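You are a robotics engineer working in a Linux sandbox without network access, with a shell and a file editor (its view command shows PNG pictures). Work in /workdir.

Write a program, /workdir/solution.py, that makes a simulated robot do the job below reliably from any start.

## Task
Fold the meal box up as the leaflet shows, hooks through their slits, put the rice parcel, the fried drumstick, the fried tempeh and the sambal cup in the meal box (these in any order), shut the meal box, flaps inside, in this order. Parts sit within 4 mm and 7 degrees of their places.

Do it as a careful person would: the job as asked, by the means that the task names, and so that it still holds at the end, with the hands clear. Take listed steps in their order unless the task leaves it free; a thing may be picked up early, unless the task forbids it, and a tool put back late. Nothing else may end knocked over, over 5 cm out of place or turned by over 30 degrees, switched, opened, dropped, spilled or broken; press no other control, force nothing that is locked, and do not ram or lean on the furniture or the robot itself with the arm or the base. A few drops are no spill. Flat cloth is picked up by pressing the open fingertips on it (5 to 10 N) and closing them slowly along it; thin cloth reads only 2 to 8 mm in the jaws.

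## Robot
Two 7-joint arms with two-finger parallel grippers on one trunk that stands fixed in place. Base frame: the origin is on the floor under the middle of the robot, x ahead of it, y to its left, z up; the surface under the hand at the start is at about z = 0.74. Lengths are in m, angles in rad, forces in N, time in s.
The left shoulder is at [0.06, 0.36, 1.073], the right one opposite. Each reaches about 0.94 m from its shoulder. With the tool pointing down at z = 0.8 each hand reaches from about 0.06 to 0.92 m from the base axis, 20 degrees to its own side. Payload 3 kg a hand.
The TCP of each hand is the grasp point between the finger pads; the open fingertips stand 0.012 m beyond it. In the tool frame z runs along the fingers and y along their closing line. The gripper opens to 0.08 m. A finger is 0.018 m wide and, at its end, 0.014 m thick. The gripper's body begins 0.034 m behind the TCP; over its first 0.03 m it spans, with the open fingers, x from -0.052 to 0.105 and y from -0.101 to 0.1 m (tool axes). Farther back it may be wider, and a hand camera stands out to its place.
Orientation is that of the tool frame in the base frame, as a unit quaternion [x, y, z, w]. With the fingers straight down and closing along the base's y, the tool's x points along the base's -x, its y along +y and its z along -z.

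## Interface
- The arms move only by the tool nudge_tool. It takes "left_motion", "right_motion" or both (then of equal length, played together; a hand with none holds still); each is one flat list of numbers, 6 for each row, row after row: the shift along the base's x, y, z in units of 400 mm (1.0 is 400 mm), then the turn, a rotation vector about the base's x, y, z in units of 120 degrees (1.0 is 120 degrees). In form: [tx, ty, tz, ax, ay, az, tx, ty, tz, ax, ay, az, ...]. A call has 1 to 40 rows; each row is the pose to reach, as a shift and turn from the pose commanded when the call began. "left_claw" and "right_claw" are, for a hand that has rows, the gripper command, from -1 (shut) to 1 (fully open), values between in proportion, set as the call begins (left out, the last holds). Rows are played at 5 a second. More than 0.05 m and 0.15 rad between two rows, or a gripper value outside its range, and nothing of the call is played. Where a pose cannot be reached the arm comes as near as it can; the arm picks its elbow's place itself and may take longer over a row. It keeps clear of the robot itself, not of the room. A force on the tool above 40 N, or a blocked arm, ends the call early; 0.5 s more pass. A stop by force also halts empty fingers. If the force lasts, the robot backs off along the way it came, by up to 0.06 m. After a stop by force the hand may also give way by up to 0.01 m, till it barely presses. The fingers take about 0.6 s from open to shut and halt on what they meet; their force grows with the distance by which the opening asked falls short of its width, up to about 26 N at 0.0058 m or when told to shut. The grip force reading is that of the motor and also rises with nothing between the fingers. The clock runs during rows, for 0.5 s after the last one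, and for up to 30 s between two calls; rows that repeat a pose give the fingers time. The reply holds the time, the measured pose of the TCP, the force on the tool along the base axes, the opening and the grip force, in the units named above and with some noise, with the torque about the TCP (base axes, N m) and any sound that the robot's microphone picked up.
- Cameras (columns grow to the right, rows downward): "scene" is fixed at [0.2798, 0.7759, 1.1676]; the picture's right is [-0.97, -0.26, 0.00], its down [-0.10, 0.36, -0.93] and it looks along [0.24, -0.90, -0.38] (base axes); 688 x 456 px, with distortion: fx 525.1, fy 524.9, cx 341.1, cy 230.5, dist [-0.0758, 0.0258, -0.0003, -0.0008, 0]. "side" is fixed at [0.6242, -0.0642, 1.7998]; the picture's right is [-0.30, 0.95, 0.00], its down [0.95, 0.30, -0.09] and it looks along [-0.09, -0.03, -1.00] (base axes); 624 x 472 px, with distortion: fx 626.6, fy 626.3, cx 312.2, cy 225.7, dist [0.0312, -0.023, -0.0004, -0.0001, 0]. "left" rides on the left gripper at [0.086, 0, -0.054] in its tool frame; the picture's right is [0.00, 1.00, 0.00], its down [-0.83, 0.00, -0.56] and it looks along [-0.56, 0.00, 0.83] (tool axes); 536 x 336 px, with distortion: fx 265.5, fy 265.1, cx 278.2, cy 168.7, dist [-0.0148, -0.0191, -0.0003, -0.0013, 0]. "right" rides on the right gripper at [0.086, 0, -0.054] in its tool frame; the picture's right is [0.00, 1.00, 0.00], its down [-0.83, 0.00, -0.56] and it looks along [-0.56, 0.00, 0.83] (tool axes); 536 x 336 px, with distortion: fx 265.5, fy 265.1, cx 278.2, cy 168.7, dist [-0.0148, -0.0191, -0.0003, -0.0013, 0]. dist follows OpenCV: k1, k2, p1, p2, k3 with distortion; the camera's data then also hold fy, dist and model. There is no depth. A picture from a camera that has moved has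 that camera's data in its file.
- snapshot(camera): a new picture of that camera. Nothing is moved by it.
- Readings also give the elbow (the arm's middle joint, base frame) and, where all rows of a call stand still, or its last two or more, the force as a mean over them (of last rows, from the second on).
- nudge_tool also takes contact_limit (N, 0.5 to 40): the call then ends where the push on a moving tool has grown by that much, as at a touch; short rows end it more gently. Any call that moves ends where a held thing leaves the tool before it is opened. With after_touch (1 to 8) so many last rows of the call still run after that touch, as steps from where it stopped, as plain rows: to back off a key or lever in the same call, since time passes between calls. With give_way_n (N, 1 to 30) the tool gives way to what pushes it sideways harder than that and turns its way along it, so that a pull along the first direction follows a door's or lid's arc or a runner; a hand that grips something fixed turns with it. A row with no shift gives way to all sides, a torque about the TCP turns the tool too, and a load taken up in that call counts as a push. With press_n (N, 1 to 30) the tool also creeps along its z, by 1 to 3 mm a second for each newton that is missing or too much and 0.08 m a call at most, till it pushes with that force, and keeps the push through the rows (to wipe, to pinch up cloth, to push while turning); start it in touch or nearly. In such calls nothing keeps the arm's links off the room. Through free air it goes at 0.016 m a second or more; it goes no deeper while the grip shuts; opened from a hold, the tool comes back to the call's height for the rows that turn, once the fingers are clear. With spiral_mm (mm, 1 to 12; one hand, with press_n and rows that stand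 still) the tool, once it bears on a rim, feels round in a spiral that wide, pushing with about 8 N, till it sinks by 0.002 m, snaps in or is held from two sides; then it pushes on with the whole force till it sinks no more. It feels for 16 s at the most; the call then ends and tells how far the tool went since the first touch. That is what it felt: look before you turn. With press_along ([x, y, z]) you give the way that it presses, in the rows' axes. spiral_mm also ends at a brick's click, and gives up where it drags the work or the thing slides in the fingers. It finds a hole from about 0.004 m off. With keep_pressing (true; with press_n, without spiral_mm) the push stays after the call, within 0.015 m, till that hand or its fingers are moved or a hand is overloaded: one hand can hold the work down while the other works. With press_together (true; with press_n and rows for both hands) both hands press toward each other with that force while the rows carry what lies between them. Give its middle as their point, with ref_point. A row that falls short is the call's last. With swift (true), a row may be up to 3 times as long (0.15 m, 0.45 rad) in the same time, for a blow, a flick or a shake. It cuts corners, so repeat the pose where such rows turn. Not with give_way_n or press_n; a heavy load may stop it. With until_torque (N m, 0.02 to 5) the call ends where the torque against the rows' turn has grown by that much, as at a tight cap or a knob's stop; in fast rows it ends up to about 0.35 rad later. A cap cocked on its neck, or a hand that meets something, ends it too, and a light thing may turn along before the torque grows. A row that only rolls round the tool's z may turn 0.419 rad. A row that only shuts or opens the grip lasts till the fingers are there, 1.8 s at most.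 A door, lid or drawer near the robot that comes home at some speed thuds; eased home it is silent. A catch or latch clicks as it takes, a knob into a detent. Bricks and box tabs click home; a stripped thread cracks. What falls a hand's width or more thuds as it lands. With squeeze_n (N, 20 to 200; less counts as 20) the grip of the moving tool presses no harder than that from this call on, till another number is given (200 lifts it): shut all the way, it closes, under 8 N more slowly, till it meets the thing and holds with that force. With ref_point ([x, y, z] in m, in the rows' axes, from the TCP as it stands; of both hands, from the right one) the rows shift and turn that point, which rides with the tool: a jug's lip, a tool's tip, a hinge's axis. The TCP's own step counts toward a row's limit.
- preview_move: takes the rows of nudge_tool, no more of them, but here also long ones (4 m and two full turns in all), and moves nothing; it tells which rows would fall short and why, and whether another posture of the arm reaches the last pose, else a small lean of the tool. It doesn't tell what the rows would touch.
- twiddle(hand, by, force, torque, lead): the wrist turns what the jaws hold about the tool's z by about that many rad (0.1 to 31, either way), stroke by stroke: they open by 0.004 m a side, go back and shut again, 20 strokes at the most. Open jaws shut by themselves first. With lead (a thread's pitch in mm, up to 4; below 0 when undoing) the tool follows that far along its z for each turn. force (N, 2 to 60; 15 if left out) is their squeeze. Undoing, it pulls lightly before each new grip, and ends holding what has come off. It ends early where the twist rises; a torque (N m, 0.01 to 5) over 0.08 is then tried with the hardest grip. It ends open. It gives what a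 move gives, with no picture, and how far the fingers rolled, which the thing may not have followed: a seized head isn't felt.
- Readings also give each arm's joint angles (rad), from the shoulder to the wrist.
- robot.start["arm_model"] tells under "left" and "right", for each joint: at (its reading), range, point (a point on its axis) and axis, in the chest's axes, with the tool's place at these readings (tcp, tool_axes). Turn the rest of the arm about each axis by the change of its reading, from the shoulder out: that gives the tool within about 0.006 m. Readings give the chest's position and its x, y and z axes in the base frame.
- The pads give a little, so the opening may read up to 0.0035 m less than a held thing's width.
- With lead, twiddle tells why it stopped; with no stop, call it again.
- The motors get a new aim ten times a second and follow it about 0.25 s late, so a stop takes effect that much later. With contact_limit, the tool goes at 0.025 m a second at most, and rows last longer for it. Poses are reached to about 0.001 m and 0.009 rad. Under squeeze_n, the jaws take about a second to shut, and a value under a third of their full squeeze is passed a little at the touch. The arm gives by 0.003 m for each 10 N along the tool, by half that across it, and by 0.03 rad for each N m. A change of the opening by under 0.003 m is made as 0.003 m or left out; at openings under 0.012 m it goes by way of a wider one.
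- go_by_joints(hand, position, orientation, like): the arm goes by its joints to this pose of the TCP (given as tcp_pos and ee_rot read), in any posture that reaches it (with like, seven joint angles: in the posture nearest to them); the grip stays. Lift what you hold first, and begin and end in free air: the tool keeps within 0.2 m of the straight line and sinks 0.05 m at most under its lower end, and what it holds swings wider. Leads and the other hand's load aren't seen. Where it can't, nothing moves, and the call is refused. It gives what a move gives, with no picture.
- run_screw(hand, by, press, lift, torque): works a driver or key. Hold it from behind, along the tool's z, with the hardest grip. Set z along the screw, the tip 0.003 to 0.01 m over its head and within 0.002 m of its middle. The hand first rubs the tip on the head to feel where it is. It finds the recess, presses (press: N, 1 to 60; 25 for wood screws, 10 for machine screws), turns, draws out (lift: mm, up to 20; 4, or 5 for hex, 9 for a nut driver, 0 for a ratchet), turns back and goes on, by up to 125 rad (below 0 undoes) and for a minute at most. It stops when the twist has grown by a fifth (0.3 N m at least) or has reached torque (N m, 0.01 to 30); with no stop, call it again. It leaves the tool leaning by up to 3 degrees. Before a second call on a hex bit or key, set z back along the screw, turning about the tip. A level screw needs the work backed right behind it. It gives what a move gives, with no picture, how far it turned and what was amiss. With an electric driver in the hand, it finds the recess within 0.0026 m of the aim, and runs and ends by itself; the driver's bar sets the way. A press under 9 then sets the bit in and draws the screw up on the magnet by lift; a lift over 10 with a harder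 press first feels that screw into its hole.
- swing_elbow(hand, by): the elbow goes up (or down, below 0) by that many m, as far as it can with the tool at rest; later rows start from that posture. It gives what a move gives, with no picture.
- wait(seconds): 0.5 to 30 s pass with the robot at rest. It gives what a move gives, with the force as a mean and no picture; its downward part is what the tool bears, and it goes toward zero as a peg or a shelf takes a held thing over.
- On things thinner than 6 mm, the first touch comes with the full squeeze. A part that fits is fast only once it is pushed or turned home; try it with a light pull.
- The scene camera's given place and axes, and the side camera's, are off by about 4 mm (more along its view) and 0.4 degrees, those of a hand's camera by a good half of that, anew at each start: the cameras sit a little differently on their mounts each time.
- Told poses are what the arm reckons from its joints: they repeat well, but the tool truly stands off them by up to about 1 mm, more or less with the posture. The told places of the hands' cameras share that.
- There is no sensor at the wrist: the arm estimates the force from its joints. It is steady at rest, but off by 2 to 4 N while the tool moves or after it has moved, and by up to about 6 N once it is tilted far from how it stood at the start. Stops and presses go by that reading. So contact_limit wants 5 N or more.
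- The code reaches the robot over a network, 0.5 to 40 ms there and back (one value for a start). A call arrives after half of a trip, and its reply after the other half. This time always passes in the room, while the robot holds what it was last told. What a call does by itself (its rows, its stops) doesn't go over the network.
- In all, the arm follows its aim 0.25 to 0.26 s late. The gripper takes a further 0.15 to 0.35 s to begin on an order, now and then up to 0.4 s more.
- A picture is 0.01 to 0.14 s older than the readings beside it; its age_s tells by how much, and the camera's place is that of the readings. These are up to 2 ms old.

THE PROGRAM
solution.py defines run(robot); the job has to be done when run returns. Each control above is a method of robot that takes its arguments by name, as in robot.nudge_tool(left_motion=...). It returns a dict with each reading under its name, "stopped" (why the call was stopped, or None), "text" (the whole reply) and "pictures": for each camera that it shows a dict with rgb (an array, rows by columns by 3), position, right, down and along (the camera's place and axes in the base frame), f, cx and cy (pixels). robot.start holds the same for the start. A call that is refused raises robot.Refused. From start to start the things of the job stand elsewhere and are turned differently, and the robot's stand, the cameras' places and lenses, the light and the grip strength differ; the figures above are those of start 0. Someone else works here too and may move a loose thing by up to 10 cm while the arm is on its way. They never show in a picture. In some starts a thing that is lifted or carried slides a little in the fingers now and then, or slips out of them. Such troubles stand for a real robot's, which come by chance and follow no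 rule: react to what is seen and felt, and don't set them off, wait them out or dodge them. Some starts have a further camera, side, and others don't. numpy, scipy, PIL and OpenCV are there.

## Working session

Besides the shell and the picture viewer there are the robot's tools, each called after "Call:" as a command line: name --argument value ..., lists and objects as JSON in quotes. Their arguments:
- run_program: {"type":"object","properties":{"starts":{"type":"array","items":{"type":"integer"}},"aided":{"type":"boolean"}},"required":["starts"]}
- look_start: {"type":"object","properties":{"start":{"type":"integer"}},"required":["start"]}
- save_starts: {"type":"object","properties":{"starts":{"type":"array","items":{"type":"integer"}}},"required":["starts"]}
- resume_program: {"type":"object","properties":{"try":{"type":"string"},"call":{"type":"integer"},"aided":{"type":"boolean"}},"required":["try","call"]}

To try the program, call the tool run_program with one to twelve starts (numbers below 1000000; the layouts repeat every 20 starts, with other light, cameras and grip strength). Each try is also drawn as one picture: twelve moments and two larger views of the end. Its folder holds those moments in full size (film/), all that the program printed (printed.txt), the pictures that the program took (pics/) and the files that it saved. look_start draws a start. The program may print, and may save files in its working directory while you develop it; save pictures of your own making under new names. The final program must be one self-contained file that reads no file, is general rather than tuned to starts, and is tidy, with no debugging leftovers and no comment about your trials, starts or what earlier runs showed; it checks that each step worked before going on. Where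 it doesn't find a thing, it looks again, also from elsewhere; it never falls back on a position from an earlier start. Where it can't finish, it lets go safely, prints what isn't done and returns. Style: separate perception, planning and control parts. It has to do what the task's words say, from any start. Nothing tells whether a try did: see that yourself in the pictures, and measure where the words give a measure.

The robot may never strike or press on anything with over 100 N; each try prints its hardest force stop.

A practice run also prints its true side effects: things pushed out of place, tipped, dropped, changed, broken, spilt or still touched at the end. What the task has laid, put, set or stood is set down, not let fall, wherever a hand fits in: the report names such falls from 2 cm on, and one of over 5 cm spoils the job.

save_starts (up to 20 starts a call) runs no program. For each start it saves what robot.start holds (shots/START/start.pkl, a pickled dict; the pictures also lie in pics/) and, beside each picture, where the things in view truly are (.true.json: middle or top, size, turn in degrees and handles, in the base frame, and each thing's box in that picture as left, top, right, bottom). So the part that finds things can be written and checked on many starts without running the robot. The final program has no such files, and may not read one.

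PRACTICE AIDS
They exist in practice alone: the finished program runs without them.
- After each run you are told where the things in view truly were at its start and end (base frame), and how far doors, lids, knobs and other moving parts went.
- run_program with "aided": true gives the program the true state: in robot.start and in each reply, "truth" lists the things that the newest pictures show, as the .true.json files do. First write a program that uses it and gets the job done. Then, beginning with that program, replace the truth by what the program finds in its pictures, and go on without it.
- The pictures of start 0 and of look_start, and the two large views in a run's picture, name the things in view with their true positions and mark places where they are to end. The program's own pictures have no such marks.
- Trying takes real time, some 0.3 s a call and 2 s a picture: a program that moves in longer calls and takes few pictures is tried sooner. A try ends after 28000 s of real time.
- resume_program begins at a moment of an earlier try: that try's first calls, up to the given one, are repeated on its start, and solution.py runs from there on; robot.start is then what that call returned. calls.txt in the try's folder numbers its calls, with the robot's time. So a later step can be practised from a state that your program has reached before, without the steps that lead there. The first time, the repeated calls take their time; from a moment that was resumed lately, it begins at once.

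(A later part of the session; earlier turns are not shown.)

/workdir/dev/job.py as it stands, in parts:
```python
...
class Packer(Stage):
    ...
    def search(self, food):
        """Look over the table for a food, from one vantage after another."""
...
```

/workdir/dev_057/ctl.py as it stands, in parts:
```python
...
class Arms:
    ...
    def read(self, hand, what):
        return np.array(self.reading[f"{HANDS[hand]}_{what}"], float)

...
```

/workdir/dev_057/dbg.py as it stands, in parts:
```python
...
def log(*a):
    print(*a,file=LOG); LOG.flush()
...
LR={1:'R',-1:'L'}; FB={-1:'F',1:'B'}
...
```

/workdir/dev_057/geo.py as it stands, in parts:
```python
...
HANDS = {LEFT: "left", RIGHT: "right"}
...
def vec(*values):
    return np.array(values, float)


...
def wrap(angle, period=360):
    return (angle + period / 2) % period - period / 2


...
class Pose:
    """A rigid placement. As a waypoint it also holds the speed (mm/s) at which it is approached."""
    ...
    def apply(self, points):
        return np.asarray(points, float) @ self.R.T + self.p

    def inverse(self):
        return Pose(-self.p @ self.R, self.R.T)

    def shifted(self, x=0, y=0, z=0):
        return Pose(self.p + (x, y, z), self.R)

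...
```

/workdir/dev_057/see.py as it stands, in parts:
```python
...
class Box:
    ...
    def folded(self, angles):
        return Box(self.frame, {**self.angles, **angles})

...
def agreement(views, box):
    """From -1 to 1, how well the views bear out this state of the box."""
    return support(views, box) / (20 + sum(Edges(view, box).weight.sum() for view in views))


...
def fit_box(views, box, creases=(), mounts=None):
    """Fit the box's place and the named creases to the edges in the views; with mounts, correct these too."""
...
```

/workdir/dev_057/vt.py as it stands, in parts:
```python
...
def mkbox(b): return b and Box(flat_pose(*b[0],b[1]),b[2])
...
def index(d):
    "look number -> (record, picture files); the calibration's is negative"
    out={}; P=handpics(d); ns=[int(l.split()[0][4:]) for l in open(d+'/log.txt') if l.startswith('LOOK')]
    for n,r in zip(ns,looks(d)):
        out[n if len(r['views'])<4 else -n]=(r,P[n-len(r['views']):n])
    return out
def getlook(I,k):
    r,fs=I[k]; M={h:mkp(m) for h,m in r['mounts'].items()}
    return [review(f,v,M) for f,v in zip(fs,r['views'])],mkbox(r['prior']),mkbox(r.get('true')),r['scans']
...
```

```bash
cd /workdir && nproc && cat > tmp/c5.py <<'E'
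import os; os.environ['OMP_NUM_THREADS']='1'; os.environ['OPENBLAS_NUM_THREADS']='1'
exec(open('/workdir/dev/vt.py').read())
import multiprocessing as mp
cv2.setNumThreads(1)
PT={3:(1,146,0),4:(-1,146,0),5:(-1,141,-76),6:(-1,141,76),8:(-1,130,88),9:(1,141,-76),10:(1,141,76),12:(1,130,88)}
def cal(V,B,M,mode):
    for h in M: M[h]=Pose()
    B=B.folded({'lid':0}); out={}
    if mode=='joint':
        for _ in range(3): B=fit_box(V,B,mounts=M)
        return {1:B,-1:B}
    for h in HANDS:
        b=B
        for _ in range(3): b=fit_box([v for v in V if v.hand==h],b,mounts=M)
        out[h]=b
    return out
def one(d):
    I=index(d); ks=[k for k in I if k<0]
    if not ks: return None
    C=[]; task=look=None
    for l in open(d+'/log.txt'):
        if l.startswith('== '): task=int(l.split()[1]); first='RETRY' not in l
        elif l.startswith('LOOK'): look=int(l.split()[0][4:])
        elif l.startswith('caught') and task in PT and first: C.append((task,look,float(l.split()[6]))); first=False
    res={}
    for mode in ('joint','sep'):
        V,B,T,S=getlook(I,ks[-1]); M=V[0].mounts; Bs=cal(V,B,M,mode); row={}
        for task,look,du in C:
            W,P,T2,S=getlook(I,look); old=mkbox(I[look][0]['box']); W[0].mounts.update(M)
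            new=fit_box(W,old,['lid']); h,x,y=PT[task]; p=vec(h*x,y,0)
            row[task]=du-h*(old.frame.inverse().apply(new.frame.apply(p))-p)[0]
        res[mode]=[row.get(t,np.nan) for t in PT],[np.append(T.frame.inverse().apply(b.frame.p)[:2],wrap(b.frame.yaw-T.frame.yaw)) for b in Bs.values()],[agreement([v],Bs[v.hand]) for v in V]
    return d[-3:],res
R=[r for r in mp.Pool(8).map(one,sorted(glob.glob('/workdir/runs/05[79]_*'))) if r]
for n,r in R: print(n,np.array(r['joint'][0]),np.array(r['sep'][0]),*r['sep'][1],f"{min(r['joint'][2]):.2f} {min(r['sep'][2]):.2f}")
for m in ('joint','sep'):
    a=np.array([r[m][0] for n,r in R]); print(m,np.nanmean(a,0).round(2).tolist(),np.nanstd(a,0).round(2).tolist())
E
time python3 tmp/c5.py
```

```text
2
120 [-0.6  0.8  0.5 -0.3 -0.3 -0.7 -0.6 -1.2] [-0.3  0.8 -0.3  0.5  0.6  0.  -0.4 -1. ] [-0.6  0.1  0.1] [ 1.2 -1.  -0.3] 0.60 0.61
121 [-0.3  0.9 -0.3  nan -0.8 -0.4 -0.6 -0.4] [-0.   0.9 -0.3  nan -0.6  0.  -0.4 -0.2] [-0.7 -0.6 -0.1] [ 1.  -0.4 -0.1] 0.56 0.56
123 [-0.3 -0.3 -0.4 -1.5 -1.4 -0.3 -0.5 -0.7] [-0.7 -0.3 -0.7 -1.2 -1.  -0.7 -0.8 -1. ] [-0.2  0.6 -0.2] [-1.  -0.3 -0.5] 0.52 0.53
124 [-0.6  0.1  0.7 -0.7  nan  nan  nan  nan] [-0.6 -0.  -0.2 -0.   nan  nan  nan  nan] [-1.1  1.5  0.4] [0.1 0.3 0.1] 0.50 0.51
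127 [-1.5  0.8  1.1  0.4  0.7 -1.5 -1.7 -1.9] [-1.3  0.8  0.8  0.8  1.1 -1.4 -1.4 -1.5] [ 0.6  0.  -0.1] [ 1.4  0.2 -0.4] 0.52 0.53
128 [-1.2  0.5 -0.2  0.   0.1 -0.9 -1.6 -1.9] [-0.9  0.5 -0.2  0.   0.1 -0.8 -1.1 -1.3] [-0.2 -0.6 -0.1] [ 0.2  0.3 -0.4] 0.48 0.50
129 [-0.7 -0.9 -0.6 -1.4 -1.  -0.5 -1.3 -0.6] [-0.7 -0.8 -0.8 -1.1 -0.6 -0.3 -1.5 -0.8] [-0.8  0.4 -0.3] [ 0.2 -0.  -0.2] 0.60 0.60
130 [-1.1 -1.7 -1.7 -2.1 -2.4 -1.1 -1.  -0.7] [-1.1 -1.7 -1.9 -1.8 -2.1 -1.1 -1.1 -0.9] [-0.6  0.9 -0. ] [-0.1  0.4 -0.1] 0.69 0.69
131 [-1.1 -1.2 -0.7 -1.6 -1.3 -2.  -1.4 -1.2] [-1.4 -1.5 -1.4 -1.4 -0.9 -2.2 -1.7 -1.5] [0.1 0.5 0.4] [ 0.  -1.3 -0. ] 0.60 0.66
133 [-1.4  0.   0.4 -0.4  0.3 -1.7 -2.1 -2.1] [-1.1 -0.4  0.1 -0.8 -0.1 -1.5 -1.6 -1.6] [ 0.3 -0.  -0.2] [ 0.4  1.4 -0.3] 0.60 0.61
135 [-1.2 -1.1 -0.9 -1.4 -1.7 -1.5 -1.3 -1.2] [-1.5 -0.9 -1.  -0.9 -1.2 -1.7 -1.7 -1.6] [ 0.6  0.8 -0.2] [ 0.6 -0.5 -0.4] 0.51 0.52
139 [-0.8  0.4  0.4 -0.3 -0.  -0.9 -1.5 -1.4] [-0.6  0.4  0.6 -0.1  0.2 -0.9 -1.  -0.9] [-0.5 -0.2 -0. ] [ 1.2 -0.5 -0.3] 0.61 0.61
141 [-1.1 -1.6 -1.  -1.9 -2.1 -1.2 -1.1 -0.7] [-1.3 -2.  -1.6 -1.5 -1.7 -1.3 -1.4 -1. ] [0.  1.5 0.1] [-1.2  0.3 -0.3] 0.41 0.47
142 [-2.8  0.4 -0.  -0.6 -0.5 -2.4 -3.  -2.9] [-0.9  0.5 -0.1 -0.6 -0.5 -0.4 -0.7 -0.6] [-0.1 -0.4  0.2] [ 1.4  1.3 -0. ] 0.31 0.56
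143 [-0.2 -1.1 -1.2 -1.6 -2.3 -0.4 -0.9 -1.3] [-1.5 -1.3 -1.  -2.  -2.7 -1.6 -2.1 -2.5] [ 1.5 -0.9 -0.1] [-0.5  0.7 -0.1] 0.59 0.63
145 [-1.6  0.1 -0.2  0.   0.5 -1.3 -1.9  nan] [-1.2  0.2 -0.3  0.1  0.6 -1.2 -1.1  nan] [ 0.1 -0.6 -0. ] [ 0.3  1.5 -0.5] 0.05 0.52
146 [-0.5 -0.9 -0.1 -1.6 -1.7 -1.1 -1.  -1. ] [-1.  -1.2 -0.3 -1.6 -1.6 -1.5 -1.6 -1.7] [0.2 0.4 0.2] [-0.7 -1.   0.1] 0.55 0.56
148 [-1.8 -0.8  0.1 -0.9 -1.2 -2.  -1.5 -1.6] [-2.1 -0.9 -0.4 -0.5 -0.8 -2.2 -1.8 -1.9] [1.  1.5 0.1] [-0.8  0.5 -0.2] 0.39 0.52
152 [-2.1 -1.5 -1.7 -1.5 -1.3 -2.2 -2.7 -2.2] [-2.1 -1.5 -1.7 -1.6 -1.4 -2.2 -2.7 -2.1] [-0.7  0.5 -0.4] [-0.7  1.1 -0.3] 0.62 0.62
154 [ 0.3 -0.6 -0.5 -1.9 -1.6 -0.2 -0.6 -0. ] [-0.1 -0.7 -0.8 -1.8 -1.5 -0.6 -1.1 -0.5] [-0.3 -0.1  0.2] [-1.  -1.3  0.1] 0.58 0.58
156 [-0.4 -1.2 -1.  -1.4  nan -0.6 -0.9 -0.6] [-0.9 -1.3 -1.4 -1.2  nan -1.  -1.5 -1.1] [-0.1  1.   0. ] [-1.  -0.3 -0.2] 0.56 0.57
157 [-0.4  0.4 -0.  -0.6 -0.5 -0.3 -0.5 -0.4] [-0.4  0.3 -0.6 -0.1  0.  -0.1 -0.6 -0.5] [-1.4  1.  -0.1] [-0.2  0.1 -0.3] 0.58 0.58
158 [-1.2 -0.8 -0.8 -0.8 -1.1 -1.3 -2.  -1.7] [-1.3 -0.9 -0.8 -1.  -1.4 -1.5 -1.8 -1.4] [ 0.3 -0.3  0.2] [-0.9  0.3  0. ] 0.54 0.61
joint [-0.99, -0.41, -0.35, -0.99, -0.92, -1.12, -1.36, -1.23] [0.68, 0.82, 0.71, 0.7, 0.89, 0.65, 0.66, 0.69]
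sep [-1.0, -0.48, -0.62, -0.81, -0.73, -1.1, -1.32, -1.22] [0.54, 0.87, 0.67, 0.78, 0.95, 0.68, 0.54, 0.56]
real	0m28.171s
user	0m54.501s
sys	0m0.858s
```

```bash
cd /workdir && cat > tmp/h1.py <<'E'
import glob,re
rows=[]
for d in sorted(glob.glob('runs/05[379]_*')):
    task=None;C=[]
    for l in open(d+'/log.txt'):
        if l.startswith('== '): task=int(l.split()[1]); C=[]; re_='RETRY' in l
        elif l.startswith('caught'): C.append(l)
        elif l.startswith('hook ') and C:
            m=re.search(r'[FB][LR]H=1[567]\d',l); c=C[-1]
            rows.append((bool(m),d[-10:],task,len(C),re_,c[7:c.index('|')],l[5:].strip()[:90]))
bad=[r for r in rows if not r[0]]
print(len(rows),len(bad))
for r in bad: print(*r[1:])
print()
import numpy as np
G=[r for r in rows if r[0]]
v=np.array([[float(x) for x in re.findall(r'-?\d+\.?\d*',r[5])] for r in G])
print('good: up aim du t ox oy oz fx fy fz'); print(np.percentile(np.abs(v[:,[4,7]]),[0,10,50,90,100],axis=0).T); print(np.percentile(v[:,[0,2,6,9]],[0,10,50,90,100],axis=0).T)
print('multi',[(r[1],r[2],r[3],r[5]) for r in G if r[3]>1])
E
python3 tmp/h1.py; grep -n "class Crease" -A40 dev/plan.py
```

```text
115 11
053_start6 6 2 False up 0.5 aim -0.2 du -1.3 220.5 r[-2.7  0.   0.6] F[-6.  1.  4.]  224.4 r[0.4 0.1 0.3] F[ 1.  2. -1.] | [0. 1. 1.] -0 t0
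7_start124 6 1 False up 0.7 aim 0.7 du -0.7 220.8 r[-3.3 -0.9 -0.2] F[-9. -0.  6.]  224.6 r[-0.2 -1.4  0.1] F[-1.  1.  5.] | [-1. -0.  1.] -1 t0 BLH=1
7_start133 5 2 False up 0.6 aim -0.1 du -0.4 230.3 r[-3.6  0.1  0.8] F[-9. -2.  2.]  234.2 r[0.6 0.7 0. ] F[-0.  1.  3.] | [-1. -1.  1.] 0 t0
7_start135 6 1 False up 0.5 aim 0.5 du -1.1 212.5 r[-2.9 -0.6  0. ] F[-7.  1.  2.]  216.2 r[-0.2 -0.6  0. ] F[-1.  2.  5.] | [1. 1. 1.] 0 t0
9_start142 5 2 False up 0.6 aim 0.1 du -0.3 207.8 r[-3.7 -0.5  0.5] F[-7.  0.  2.]  211.7 r[0.3 0.5 0.3] F[-2.  1.  1.] | [-1. -2.  1.] 1 t0 FLH=0.9
9_start145 5 2 False up 0.1 aim -0.4 du -0.9 271.3 r[-3.1 -0.3  0.6] F[-6. -1.  2.]  275.2 r[0.3 0.7 0.4] F[ 0. -0.  0.] | [-0. -1.  1.] 0 t0
9_start145 10 4 False up 0.4 aim -0.2 du -3.7 390.7 l[ 0.3 -0.2  0.7] F[ 3. -1.  0.]  395.4 l[0.6 0.5 0.3] F[ 0. -1.  1.] | [-2. -1.  1.] 1 t0
9_start145 10 4 True up 0.2 aim -0.4 du -3.5 464.9 l[ 0.5 -0.2  0.3] F[ 4. -0.  2.]  469.0 l[-0.1 -0.   0.1] F[ 1. -1.  1.] | [-2. -2.  1.] 1 t0
9_start145 10 4 True up 0.5 aim -0.1 du -3.3 488.2 l[0.7 0.2 0.2] F[3. 1. 2.]  492.1 l[-0.1  0.6 -0.1] F[-1. -1.  0.] | [-3. -1.  1.] 1 t0
9_start148 9 2 False up 0.1 aim -0.6 du -2.0 279.5 l[ 2.  -0.   0.4] F[5. 1. 4.]  283.4 l[ 0.1 -0.2 -0.1] F[-0.  2.  2.] | [-1. -2.  1.] -0 t0
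9_start152 10 1 False up 1.2 aim 1.2 du -2.6 272.7 l[ 1.4 -1.   0.3] F[4. 2. 2.]  276.6 l[ 0.3 -0.7  0.1] F[0. 1. 2.] | [-1.  1.  1.] 0 t0

good: up aim du t ox oy oz fx fy fz
[[ 1.4   2.03  3.1   3.8   4.8 ]
 [ 3.    5.    7.   10.   12.  ]]
[[-0.1   0.2   0.5   0.8   1.2 ]
 [-2.6  -1.97 -0.9  -0.2   0.8 ]
 [-0.4  -0.2   0.2   0.4   0.8 ]
 [-2.    0.    2.    4.    6.  ]]
multi [('053_start2', 9, 2, 'up 0.4 aim -0.2 du -1.6 281.2 l[ 2.4 -0.5  0.5] F[ 6. -0.  2.] '), ('053_start6', 5, 2, 'up 0.4 aim -0.4 du -0.3 203.7 r[-3.7 -0.6  0.8] F[-6.  0. -0.] '), ('7_start120', 10, 2, 'up 0.5 aim 0.0 du -0.2 252.1 l[3.8 0.3 0.3] F[9. 3. 2.] '), ('7_start127', 9, 2, 'up 0.5 aim 0.0 du -1.4 277.8 l[2.6 0.2 0.6] F[ 5. -2. -0.] '), ('7_start127', 10, 2, 'up 0.5 aim -0.1 du -1.4 295.4 l[2.6 0.3 0.3] F[6. 1. 1.] '), ('7_start128', 5, 2, 'up 0.4 aim -0.4 du -0.5 180.6 r[-3.5 -0.5  0.5] F[-8. -1.  2.] '), ('7_start129', 5, 2, 'up 0.2 aim -0.3 du -0.8 165.7 r[-3.2 -1.4  0.2] F[-9. -2.  4.] '), ('7_start131', 9, 2, 'up 0.4 aim -0.1 du -1.9 327.7 l[ 2.1 -0.   0.4] F[ 6. -0. -1.] '), ('7_start133', 9, 2, 'up 0.6 aim -0.2 du -1.9 325.7 l[2.1 0.  0.7] F[ 6. -0.  3.] '), ('7_start135', 9, 2, 'up 0.9 aim 0.3 du -1.2 293.5 l[ 2.8 -0.2  0.3] F[ 7. -1.  2.] '), ('7_start139', 9, 2, 'up 0.4 aim -0.2 du -1.1 302.3 l[ 2.9 -0.3  0.7] F[ 8. -3.  3.] '), ('9_start141', 5, 2, 'up 0.5 aim -0.1 du -1.1 173.7 r[-2.9  0.3  0.3] F[-7.  0.  3.] '), ('9_start154', 5, 2, 'up 0.8 aim 0.2 du -0.9 202.0 r[-3.1 -0.6  0.3] F[-6.  0.  1.] '), ('9_start157', 9, 2, 'up 0.6 aim 0.1 du -0.4 328.6 l[ 3.6 -0.1  0.4] F[5. 1. 0.] ')]
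153:class Crease:
154-    """Finger poses for folding a panel whose parent lies flat, at one place along its crease."""
155-
156-    def __init__(self, name, place, lean=0, camera=-1):
157-        panel = PANELS[name]
158-        self.frame, self.length, self.lean, self.camera = panel.crease, panel.length, lean, camera
159-        self.along = place * np.sum(panel.crease.R[:, 1])
160-
161-    def edge(self, out, up, lean=None):
162-        """The leading edge so far out from the crease and so far above the table."""
163-        lean = self.lean if lean is None else lean
164-        return self.frame @ pushing((out, self.along, up - CARD / 2), 180, lean, self.camera)
165-
166-    def on_face(self, radius, angle, rise=0, lean=None):
167-        """The leading edge on the outer face of the panel folded to angle."""
168-        half = CARD / 2
169-        return self.edge(radius * cos(angle) + half * sin(angle),
170-                         radius * sin(angle) - half * cos(angle) + half + rise, lean)
171-
172-    def sweep(self, last):
173-        """The way of a finger that gets under a loosened panel and raises it to the last angle."""
174-        low = 4 + 2 * FINGER_HALF_WIDTH * sin(max(-self.lean, 0))
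175-        arc = [self.edge(self.length * cos(a) + 1, max(self.length * sin(a) - 11, low)) for a in steps(14, last, 11)]
176-        return [pose.at(100) for pose in [self.edge(self.length + 5, low)] + arc]
177-
178-
179-def wing_crease(table, frame, side):
180-    """A wing's crease, at a place that is well beyond the table's edge."""
181-    return Crease(("wing", side), np.clip(frame.apply((125 * side, 0, 0))[0] - table.edge + 28, 160, 195), 15)
182-
183-
184-def corner_pose(side, angle, slack, deeper=0):
185-    """One open finger behind the front wall and the other on its tab, folded to angle."""
186-    gap, radius, height = 60, 27, 34
187-    along, normal = vec(side * cos(angle), sin(angle)), vec(side * sin(angle), -cos(angle))
188-    on_tab = vec(side * 90.3, -58) + radius * along + (CARD / 2 - deeper) * normal
189-    wall_y = -58 - CARD / 2 - slack
190-    on_wall = vec(on_tab[0] - side * np.sqrt(gap ** 2 - (on_tab[1] - wall_y) ** 2), wall_y)
191-    return pushing((*(on_tab + on_wall) / 2, height), heading(on_tab - on_wall) + 90 * side, -10, 1)
192-
193-
```

```bash
cd /workdir && cat > tmp/c6.py <<'E'
import os; os.environ['OMP_NUM_THREADS']='1'; os.environ['OPENBLAS_NUM_THREADS']='1'
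exec(open('/workdir/dev/vt.py').read())
import multiprocessing as mp
cv2.setNumThreads(1)
src=open('/workdir/tmp/c5.py').read(); exec(src[src.index('def cal'):src.index('def one')])
MODES=('joint','sep','off')
def one(d):
    I=index(d); ks=[k for k in I if k<0]
    if not ks: return None
    L=[k for k in I if k>-ks[-1] and len(I[k][0]['views'])==2 and I[k][0]['box']][::3]
    res={}
    for mode in MODES:
        V,B,T,S=getlook(I,ks[-1]); M=V[0].mounts; Bs=cal(V,B,M,mode); row=[]
        mid=(Bs[1].frame.p+Bs[-1].frame.p)/2
        for look in L:
            W,P,T2,S=getlook(I,look); old=mkbox(I[look][0]['box']); W[0].mounts.update(M)
            if mode=='off':
                for w in W: w.told=w.told.shifted(*(mid-Bs[w.hand].frame.p))
            new=fit_box(W,old,['lid']); e=T2.frame.inverse().apply(new.frame.p)
            row.append((agreement(W,new),abs(e[0]),abs(e[1]),abs(wrap(new.frame.yaw-T2.frame.yaw))))
        res[mode]=np.mean(row,0)
    return d[-3:],res
R=[r for r in mp.Pool(2).map(one,sorted(glob.glob('/workdir/runs/059_*'))) if r]
for n,r in R: print(n,*[r[m].round(2).tolist() for m in MODES])
for m in MODES: print(m,np.mean([r[m] for n,r in R],0).round(3).tolist())
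E
time python3 tmp/c6.py
```

```text
141 [0.64, 0.74, 0.47, 0.43] [0.62, 0.72, 0.7, 0.36] [0.65, 0.55, 0.48, 0.29]
142 [0.64, 1.54, 0.66, 0.27] [0.67, 0.92, 0.39, 0.39] [0.68, 0.88, 0.51, 0.19]
143 [0.66, 0.8, 1.37, 0.33] [0.6, 1.58, 0.91, 0.39] [0.68, 0.68, 1.14, 0.34]
145 [0.81, 0.18, 0.73, 0.43] [0.8, 1.23, 0.45, 0.22] [0.79, 0.68, 0.54, 0.36]
146 [0.64, 0.89, 0.59, 0.31] [0.62, 1.03, 0.58, 0.33] [0.64, 0.98, 0.69, 0.23]
148 [0.67, 0.8, 0.61, 0.38] [0.67, 0.68, 0.64, 0.32] [0.68, 0.58, 0.67, 0.26]
152 [0.63, 0.74, 0.72, 0.34] [0.63, 0.67, 0.78, 0.36] [0.63, 0.69, 0.71, 0.29]
154 [0.68, 0.87, 0.83, 0.32] [0.66, 1.03, 0.83, 0.33] [0.68, 0.75, 0.76, 0.22]
156 [0.68, 0.64, 0.66, 0.34] [0.66, 0.9, 0.76, 0.35] [0.69, 0.54, 0.6, 0.26]
157 [0.65, 0.53, 1.19, 0.3] [0.64, 0.47, 0.7, 0.45] [0.65, 0.54, 0.84, 0.3]
158 [0.65, 0.59, 0.82, 0.2] [0.65, 0.63, 0.75, 0.2] [0.65, 0.43, 0.86, 0.21]
joint [0.668, 0.756, 0.786, 0.333]
sep [0.656, 0.898, 0.681, 0.337]
off [0.675, 0.663, 0.709, 0.267]
real	0m27.647s
user	0m47.718s
sys	0m0.403s
```

```bash
cd /workdir; cat dev/geo.py; cat dev/sub.py dev/mk.py dev/fake.py
```

```text
import re
from contextlib import suppress
from functools import cached_property, partial

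import cv2
import numpy as np
from scipy import ndimage
from scipy.spatial.transform import Rotation

# ======================================================================================
# Geometry. Lengths are in mm and angles in degrees throughout.
# ======================================================================================

LEFT, RIGHT = 1, -1
HANDS = {LEFT: "left", RIGHT: "right"}
FAST = 220
TABLE = 740
TRAY_FLOOR = 4
TIP = 12


def vec(*values):
    return np.array(values, float)


def sin(angle):
    return np.sin(np.radians(angle))


def cos(angle):
    return np.cos(np.radians(angle))


def heading(v):
    return np.degrees(np.arctan2(v[1], v[0]))


def wrap(angle, period=360):
    return (angle + period / 2) % period - period / 2


def turn(axis, angle):
    return cv2.Rodrigues(np.radians(angle) * np.eye(3)["xyz".index(axis)])[0]


def steps(first, last, step):
    """Evenly spaced values from first to last, no more than step apart."""
    return np.linspace(first, last, int(np.ceil(abs(last - first) / step)) + 1)


class Pose:
    """A rigid placement. As a waypoint it also holds the speed (mm/s) at which it is approached."""

    def __init__(self, p=(0, 0, 0), R=np.eye(3), speed=FAST):
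        self.p, self.R, self.speed = np.array(p, float), R, speed

    def __matmul__(self, other):
        return Pose(self.apply(other.p), self.R @ other.R, other.speed)

    def apply(self, points):
        return np.asarray(points, float) @ self.R.T + self.p

    def inverse(self):
        return Pose(-self.p @ self.R, self.R.T)

    def shifted(self, x=0, y=0, z=0):
        return Pose(self.p + (x, y, z), self.R)

    def lifted_to(self, z):
        return self.shifted(z=max(0, z - self.p[2]))

    def at(self, speed):
        return Pose(self.p, self.R, speed)

    @property
    def yaw(self):
        return heading(self.R[:, 0])


def flat_pose(x, y, z, yaw):
    return Pose((x, y, z), turn("z", yaw))


# The box frame lies on the table under the middle of the floor, with y toward the lid and z up.
CARD = 1.5
FRONT, BACK = -1, 1
ENDS = {FRONT: "front", BACK: "back"}


class Panel:
    """A piece of the blank. Its crease frame has x across the panel, y along the crease and z inside."""

    def __init__(self, parent, hinge, outward, outline, slits=()):
        self.parent = parent
        self.crease = flat_pose(*hinge, CARD / 2, outward)
        self.outline = np.array(outline, float)
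        self.slits = [np.array(slit, float) for slit in slits]
        self.length = np.max((self.outline - hinge) @ self.crease.R[:2, 0])

    def fold(self, angle):
        """The motion that takes the panel from flat to folded, with its parent lying flat."""
        return self.crease @ Pose(R=turn("y", -angle)) @ self.crease.inverse()


def rectangle(x0, x1, y0, y1):
    return [(x0, y0), (x1, y0), (x1, y1), (x0, y1)]


def cut_blank():
    tab = vec((90.3, 62.6), (130.3, 62.6), (130.3, 93), (120.5, 105.6), (109.3, 112.6), (90.3, 113.6))
    hook = vec((130.3, 66.7), (135.5, 66.7), (141.5, 72), (141.5, 81), (135.5, 86.6), (130.3, 86.6))
    wing = vec((86, 119.3), (107.5, 138), (107.5, 209), (86, 226.7))
    tuck = [(82, 230.5), (79, 245), (64, 258.5), (-64, 258.5), (-79, 245), (-82, 230.5)]
    panels = {"floor": Panel(None, (0, 0), 0, rectangle(-88, 88, -58, 58))}
    for end in (FRONT, BACK):
        panels["wall", end] = Panel("floor", (0, 58 * end), 90 * end, rectangle(-90.3, 90.3, 58 * end, 116 * end))
    panels["lid"] = Panel(("wall", BACK), (0, 116), 90, rectangle(-86, 86, 116, 230.5))
    panels["tuck"] = Panel("lid", (0, 230.5), 90, tuck)
    for side in HANDS:
        outward = 90 - 90 * side
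        slits = [rectangle(96.6 * side, 118.8 * side, 12.5 * end, 19.5 * end) for end in (FRONT, BACK)]
        panels["side", side] = Panel("floor", (88 * side, 0), outward,
                                     rectangle(88 * side, 146 * side, -57.5, 57.5), slits)
        panels["wing", side] = Panel("lid", (86 * side, 0), outward, wing * (side, 1))
        for end in (FRONT, BACK):
            panels["tab", side, end] = Panel(("wall", end), (90.3 * side, 0), outward, tab * (side, end))
            panels["hook", side, end] = Panel(("tab", side, end), (130.3 * side, 0), outward, hook * (side, end))
    return panels


PANELS = cut_blank()
TABS = [("tab", side, end) for end in ENDS for side in HANDS]
WINGS = [("wing", side) for side in HANDS]


def panel_poses(angles):
    """For each panel, the motion from its place in the flat blank to its place at these fold angles."""
    poses = {"floor": Pose()}
    for name, panel in PANELS.items():
        if panel.parent:
            poses[name] = poses[panel.parent] @ panel.fold(angles.get(name, 0))
    return poses


def lump(y, z, half_sizes, squareness=2):
    """Points on a rounded body about (0, y, z)."""
    around, up = np.meshgrid(np.arange(0, 360, 15), np.arange(-75, 90, 15))
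    rays = np.stack([cos(up) * cos(around), cos(up) * sin(around), sin(up)], axis=-1).reshape(-1, 3)
    return rays / np.linalg.norm(rays, squareness, axis=1, keepdims=True) * half_sizes + (0, y, z)


class Food:
    """A food as convex parts. Its frame lies under its middle, with y along it; a turn by period leaves it alike."""

    def __init__(self, name, colour, period, *parts):
        self.name, self.colour, self.period, self.parts = name, colour, period, parts
        self.width, self.length, self.height = np.ptp(np.vstack(parts), axis=0)


# A colour is a range of hues and the least saturation.
YELLOW, PINK, RED, FRIED, WHITE = ((45, 75), 0.35), ((300, 355), 0.23), ((-9, 15), 0.35), ((12, 41), 0.35), None
RICE = Food("rice parcel", WHITE, 180, lump(0, 16, (27.5, 36.5, 14.5), 3.3))
DRUMSTICK = Food("fried drumstick", FRIED, 360, lump(-21, 15, (21, 31, 14.5)), lump(25, 9, (10.5, 26, 9), 2.5))
TEMPEH = Food("fried tempeh", FRIED, 180, lump(0, 9, (17, 25, 9), 10))
CUP = Food("sambal cup", RED, 15, vec(*[(radius * cos(a), radius * sin(a), z) for a in range(0, 360, 15)
                                        for radius, z in ((14, 0), (21.5, 24), (21.5, 26))]))
def sub(f,a,b):
    f='/workdir/dev/'+f; s=open(f).read(); assert a in s,(f,a); open(f,'w').write(s.replace(a,b))
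#!/usr/bin/env python3
"""mk.py files... : concatenates into solution.py, adds which_start(robot) for experiments"""
import sys,glob,json,re
F={}
for f in glob.glob('/workdir/shots/*/pics/000_scene.json'):
    F[int(f.split('/')[-3])]=json.load(open(f))['position']
src=''.join(open('/workdir/dev/'+f).read()+'\n' for f in 'geo.py see.py plan.py ctl.py job.py dbg.py'.split()+[a for a in sys.argv[1:] if a.endswith('.py')])
for f in sys.argv[1:]:
    if '=' in f: src+=f+'\n'
    if '@' in f:   # run@task : restores the state at the task's first attempt, prints the call to resume at
        r,n=f.split('@'); d=glob.glob(f'/workdir/runs/{r}*')[0] if '_' not in r else '/workdir/runs/'+r
        S=[s for s in map(eval,open(d+'/tasks.txt')) if s['n']==int(n)][0]; src+=f'\nRESUME.append({S!r})\n'
        print('resume',d,[l for l in open(d+'/calls.txt') if l[0].isdigit() and 'snapshot' not in l and float(l.split()[1])<=S['t']+.06][-1])
if 'which_start' in src:
    src+=f"\n_FP={F}\ndef which_start(robot):\n    p=robot.start['pictures']['scene']['position']\n    return min(_FP,key=lambda k:np.linalg.norm(p-_FP[k]))\n"
compile(src,'solution.py','exec')
open('/workdir/solution.py','w').write(src)
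import symtable,builtins
top=symtable.symtable(src,'solution.py','exec'); known={s.get_name() for s in top.get_symbols() if s.is_assigned() or s.is_imported() or s.is_namespace()}|set(dir(builtins))
def walk(t):
    for s in t.get_symbols():
        if s.is_global() and s.is_referenced() and s.get_name() not in known: print('UNDEFINED',s.get_name(),'in',t.get_name())
    for c in t.get_children(): walk(c)
walk(top)
"""dry run of solution.py with an ideal robot (no physics)"""
import pickle,sys,json,numpy as np,os,importlib.util
from scipy.spatial.transform import Rotation as Rot
class Fake:
    class Refused(Exception): pass
    def __init__(s,k):
        s.start=pickle.load(open(f'/workdir/shots/{k}/start.pkl','rb')); s.s=dict(s.start); s.n=0;s.pics=0
        s.s['truth']=json.load(open(f'/workdir/shots/{k}/pics/000_scene.true.json'))['things']; s.s['text']='time: 0'
    def wait(s,seconds): s.s['time']+=seconds; return dict(s.s)
    def go_by_joints(s,**a): return dict(s.s)
    def snapshot(s,camera): s.pics+=1; return dict(pictures={camera:s.s['pictures'][camera]},truth=s.s['truth'],text='')
    def nudge_tool(s,**a):
        s.n+=1
        for h in('left','right'):
            if h+'_motion' not in a: continue
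            r=np.reshape(a[h+'_motion'],(-1,6)); assert len(r)<=40
            P=np.vstack([np.zeros(3),r[:,:3]*.4]); R=Rot.from_rotvec(np.vstack([np.zeros(3),r[:,3:]*np.radians(120)]))
            assert np.linalg.norm(np.diff(P,axis=0),axis=1).max()<=.05 and (R[1:]*R[:-1].inv()).magnitude().max()<=.15
            s.s[h+'_tcp_pos']=list(s.s[h+'_tcp_pos']+P[-1]); s.s[h+'_ee_rot']=list((R[-1]*Rot.from_quat(s.s[h+'_ee_rot'])).as_quat())
            if h+'_claw' in a: s.s[h+'_finger_gap']=.04*(a[h+'_claw']+1)
        s.s['time']=round(s.s['time']+len(r)/5+.5,1); return dict(s.s)
if __name__=='__main__':
    os.chdir('/workdir/tmp'); sys.path.insert(0,'/workdir'); import solution
    f=Fake(int(sys.argv[1])); S=solution; real=S.locate_box
    S.locate_box=lambda views,box,*a,**k: real(views,box,*a,**k) if f.pics<=2 else box
    S.fit_box=lambda views,box,*a,_f=S.fit_box,**k: [_f(views,box,*a,**k),box][f.pics>2]
    S.agreement=lambda v,b,_f=S.agreement: _f(v,b) if f.pics<=2 else 1
    S.Folder.catch_edge=lambda s,h,c: c.length; S.Folder.loosen_wall=lambda s,h,c:(s.feel_card(h,c),s.prise(h,c,42))
    FF=S.FoodFinder; FF.find=lambda s,allowed,_f=FF.find: (_f(s,allowed),{S.true_food(s.food):1} if allowed.sum()>9000 else {})[1]; S.Packer.holds=lambda *a:True; S.Arms.pinch=lambda s,h:s.go(h,gap=0)
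    f.s['text']='time: 0\nheard: click'; solution.run(f); print('calls',f.n,'pics',f.pics,'time',f.s['time'])
```

```bash
cd /workdir && cat dev/ksim.py | head -60; cat dev/S dev/K
```

```text
"""ksim.py [-v] [-b] layouts... : the whole flow with ideal vision and min-norm IK; reports kinematic trouble"""
import sys,os,json,numpy as np,collections
sys.path[:0]=['/workdir','/workdir/dev']; os.chdir('/workdir/tmp')
import solution as S, kin
from solution import Pose,vec,Rotation,HANDS,flat_pose,cv2,ndimage
from scipy.spatial import ConvexHull
LAY=json.load(open('/workdir/dev/layouts.json'))
def slab(rows): return np.array([(x,y,12-h) for h,x0,x1,y0,y1 in rows for x in(x0,x1) for y in(y0,y1)],float)
BODY={k:ConvexHull(v).equations for k,v in dict(palm=slab([(45.5,-16,16,-95,95),(52,-19.5,19.5,-98,98),(60,-21,21,-101,101),(100,-29,29,-101,101),(115,-31,31,-85,85)]),
  bulge=slab([(57.5,-52.5,0,-16,16),(92,-52.5,0,-16,16)]),cam=slab([(59,84,94,-13,13),(76,70,107,-13,13),(92,78,100,-13,13)]),rod=slab([(66,78,86,-7,7),(80,10,86,-7,7),(100,10,30,-7,7)])).items()}
def fill(o):
    return np.array([(x,y,.75) for x in S.steps(o[:,0].min(),o[:,0].max(),7) for y in S.steps(o[:,1].min(),o[:,1].max(),7) if cv2.pointPolygonTest(o.astype('f4'),(x,y),True)>-.5])
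PTS=[fill(p.outline) for p in S.PANELS.values()]; PN=np.concatenate([[i]*len(p) for i,p in enumerate(PTS)]); PTS=np.vstack(PTS)
class Fake:
    class Refused(Exception): pass
    def __init__(s):
        s.q={1:vec(0.197,-0.182,0.101,2.361,0.023,0.96,0.283),-1:vec(0.117,-0.415,0.131,2.52,0.061,1.033,0.206)}
        s.P={h:Pose(*kin.fk(h,s.q[h])[:2]) for h in HANDS}; s.gap={1:80,-1:80}; s.t=0; s.task=0; s.W={}; s.C={h:kin.capsules(h,s.q[h]) for h in HANDS}; s.B=None
        for p in s.P.values(): p.R=Rotation.from_matrix(p.R).as_matrix()
    def r(s):
        o=dict(time=round(s.t,1),text='time: 0\nheard: click',stopped=None)
        for h,n in HANDS.items(): o.update({n+'_tcp_pos':s.P[h].p/1000,n+'_ee_rot':Rotation.from_matrix(s.P[h].R).as_quat(),n+'_finger_gap':s.gap[h]/1000,n+'_joint angles':s.q[h].round(3).tolist(),n+'_elbow':[0,0,0],n+'_contact_force':[0,0,0],n+'_grasp_force':0})
        return o
    def note(s,k,v,info=''):
        if v<s.W.get((s.task,k),(9e9,))[0]: s.W[s.task,k]=v,f'{info} t{s.t:.0f}'
    def wait(s,seconds): s.t+=seconds; return s.r()
    def go_by_joints(s,hand,like,position,orientation):
        h=1 if hand=='left' else -1; s.P[h]=Pose(1000*vec(*position),Rotation.from_quat(orientation).as_matrix()); q=kin.ik(h,s.P[h],like); s.q[h]=s.q[h] if q is None else q; s.C[h]=kin.capsules(h,s.q[h]); s.t+=2; return s.r()
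    def nudge_tool(s,**a):
        rows={h:np.reshape(a[n+'_motion'],(-1,6)) for h,n in HANDS.items() if n+'_motion' in a}; P0=dict(s.P)
        for h in rows: s.gap[h]=40*(a.get(HANDS[h]+'_claw',s.gap[h]/40-1)+1)
        for i in range(len(next(iter(rows.values())))):
            s.t+=.2
            for h,r in rows.items():
                n=HANDS[h][0]; was=s.P[h]; P=s.P[h]=Pose(P0[h].p+400*r[i,:3],Rotation.from_rotvec(r[i,3:]*np.radians(120)).as_matrix()@P0[h].R)
                q=kin.ik(h,P,s.q[h])
                if q is None: s.note(n+'reach',-1,P.p.round()); continue
                d=np.abs(q-s.q[h]); s.note(n+'jump',.65-d.max(),f'q{d.argmax()+1}'); s.q[h]=q
                m=np.minimum(q-kin.LIM[:,0],kin.LIM[:,1]-q); s.note(n+'lim',m.min()-.12,f'q{m.argmin()+1}={q[m.argmin()]:.2f}')
                s.C[h]=kin.capsules(h,q); el=(s.C[h][0][0]+s.C[h][0][1])/2; s.note(n+'elbow',np.hypot(*el[:2])-170,el.round())
                if '-b' in sys.argv and s.B and P.p[2]<740+230:
                    W=s.B.box.place(PN,PTS); L=P.inverse().apply(W); at=s.B.box.frame.inverse().apply(P.p).round()
                    D={k:(L@E[:,:3].T+E[:,3]).max(1) for k,E in BODY.items()}
                    if np.linalg.norm(P.p-was.p)>22: D['fing']=np.max([np.abs(L[:,0])-10,np.abs(np.abs(L[:,1])-s.gap[h]/2-10)-10,np.abs(L[:,2]+11)-23],0)-3
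                    for k in(2,3,4):
                        p0,p1,rr=s.C[h][k]; t=np.clip((W-p0)@(p1-p0)/np.sum((p1-p0)**2),0,1); D[f'link{k+3}']=np.linalg.norm(W-p0-t[:,None]*(p1-p0),axis=1)-rr
                    for k,d in D.items(): s.note(n+k,d.min()-.5,f'{S.TN.get(list(S.PANELS)[PN[d.argmin()]])}{at}')
            d=kin.between(s.C[1],s.C[-1]); s.note('arms',d[0]-(8 if d[1]==d[2]>=5 else 25),d)
        s.t+=.5; return s.r()
def simulate(k,shift=(0,0,0)):
    L=LAY[str(k)]; f=Fake(); xy=lambda n:1000*vec(*L[n]['centre'][:2]); S.ALL.clear()
    T=Table0.__new__(Table0); T.edge=int(50*round((L['edge']-345)/50)+340); taken=np.zeros((400,800),np.uint8); taken[S.MAP_X>T.edge+315]=1
    for a,b,w in((S.RICE,S.CUP,65),(S.DRUMSTICK,S.TEMPEH,70)):
        c=flat_pose(*(.6*xy(a.name)+.4*xy(b.name)),0,S.heading(xy(b.name)-xy(a.name))).apply([(*p,0) for p in S.rectangle(-100,100,-w,w)])
        cv2.fillConvexPoly(taken,((c[:,1::-1]-(-800,200))/2).astype(np.int32),1)
    T.room=2*(ndimage.distance_transform_edt(1-taken)-ndimage.distance_transform_edt(taken)); S.Table=lambda v:T
    first=[flat_pose(*xy('meal box'),740,L['meal box']['yaw'])]
    S.locate_box=lambda v,b,*a,**k:S.Box(first.pop(),b.angles) if first else b
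    S.folding_place=lambda t:(lambda p:flat_pose(*(p.p+(*shift[:2],0)),p.yaw+shift[2]))(fp0(t))
    class Finder:
#!/usr/bin/env python3
"""S [n] : short summary of the last n runs"""
import sys,glob,re,os,time
print(time.strftime('%H:%M'))
for d in sorted(glob.glob('/workdir/runs/*'))[-int((sys.argv+[1])[1]):]:
    print('#',d.split('/')[-1]); task=''; worst=[]; amin=(9,0)
    if not os.path.exists(d+'/log.txt'): continue
    for l in open(d+'/log.txt'):
        l=l.rstrip()
        if l.startswith('=='): task=l.split()[1]
        if re.search('RETRY|SETBACK|SHORT|^END|!! (?!heard: click|stopped)|refused',l): print('  ',task,l[:110])
        m=re.match(r'LOOK(\d+).* a(-?[\d.]+)( err\[(.*?)\] (\S+))?',l)
        if m and int(task)>2:
            amin=min(amin,(float(m[2]),m[1]))
            if m[3]: worst.append((max(*[abs(float(x)) for x in m[4].split()],1.5*abs(float(m[5]))),m[1]))
    print('   worst',[(round(a,1),b) for a,b in sorted(worst)[:-5:-1]],'amin',amin)
#!/bin/bash
cd /workdir; (python3 dev/ksim.py "$@" 0 1 2 3 4 5 6 7 8 9 > tmp/o1 2>&1 &  python3 dev/ksim.py "$@" 10 11 12 13 14 15 16 17 18 19 > tmp/o2 2>&1; wait); cat tmp/o1 tmp/o2 | awk '/^L/{h=$0;next} {if(h)print h; h=""; print}'
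```

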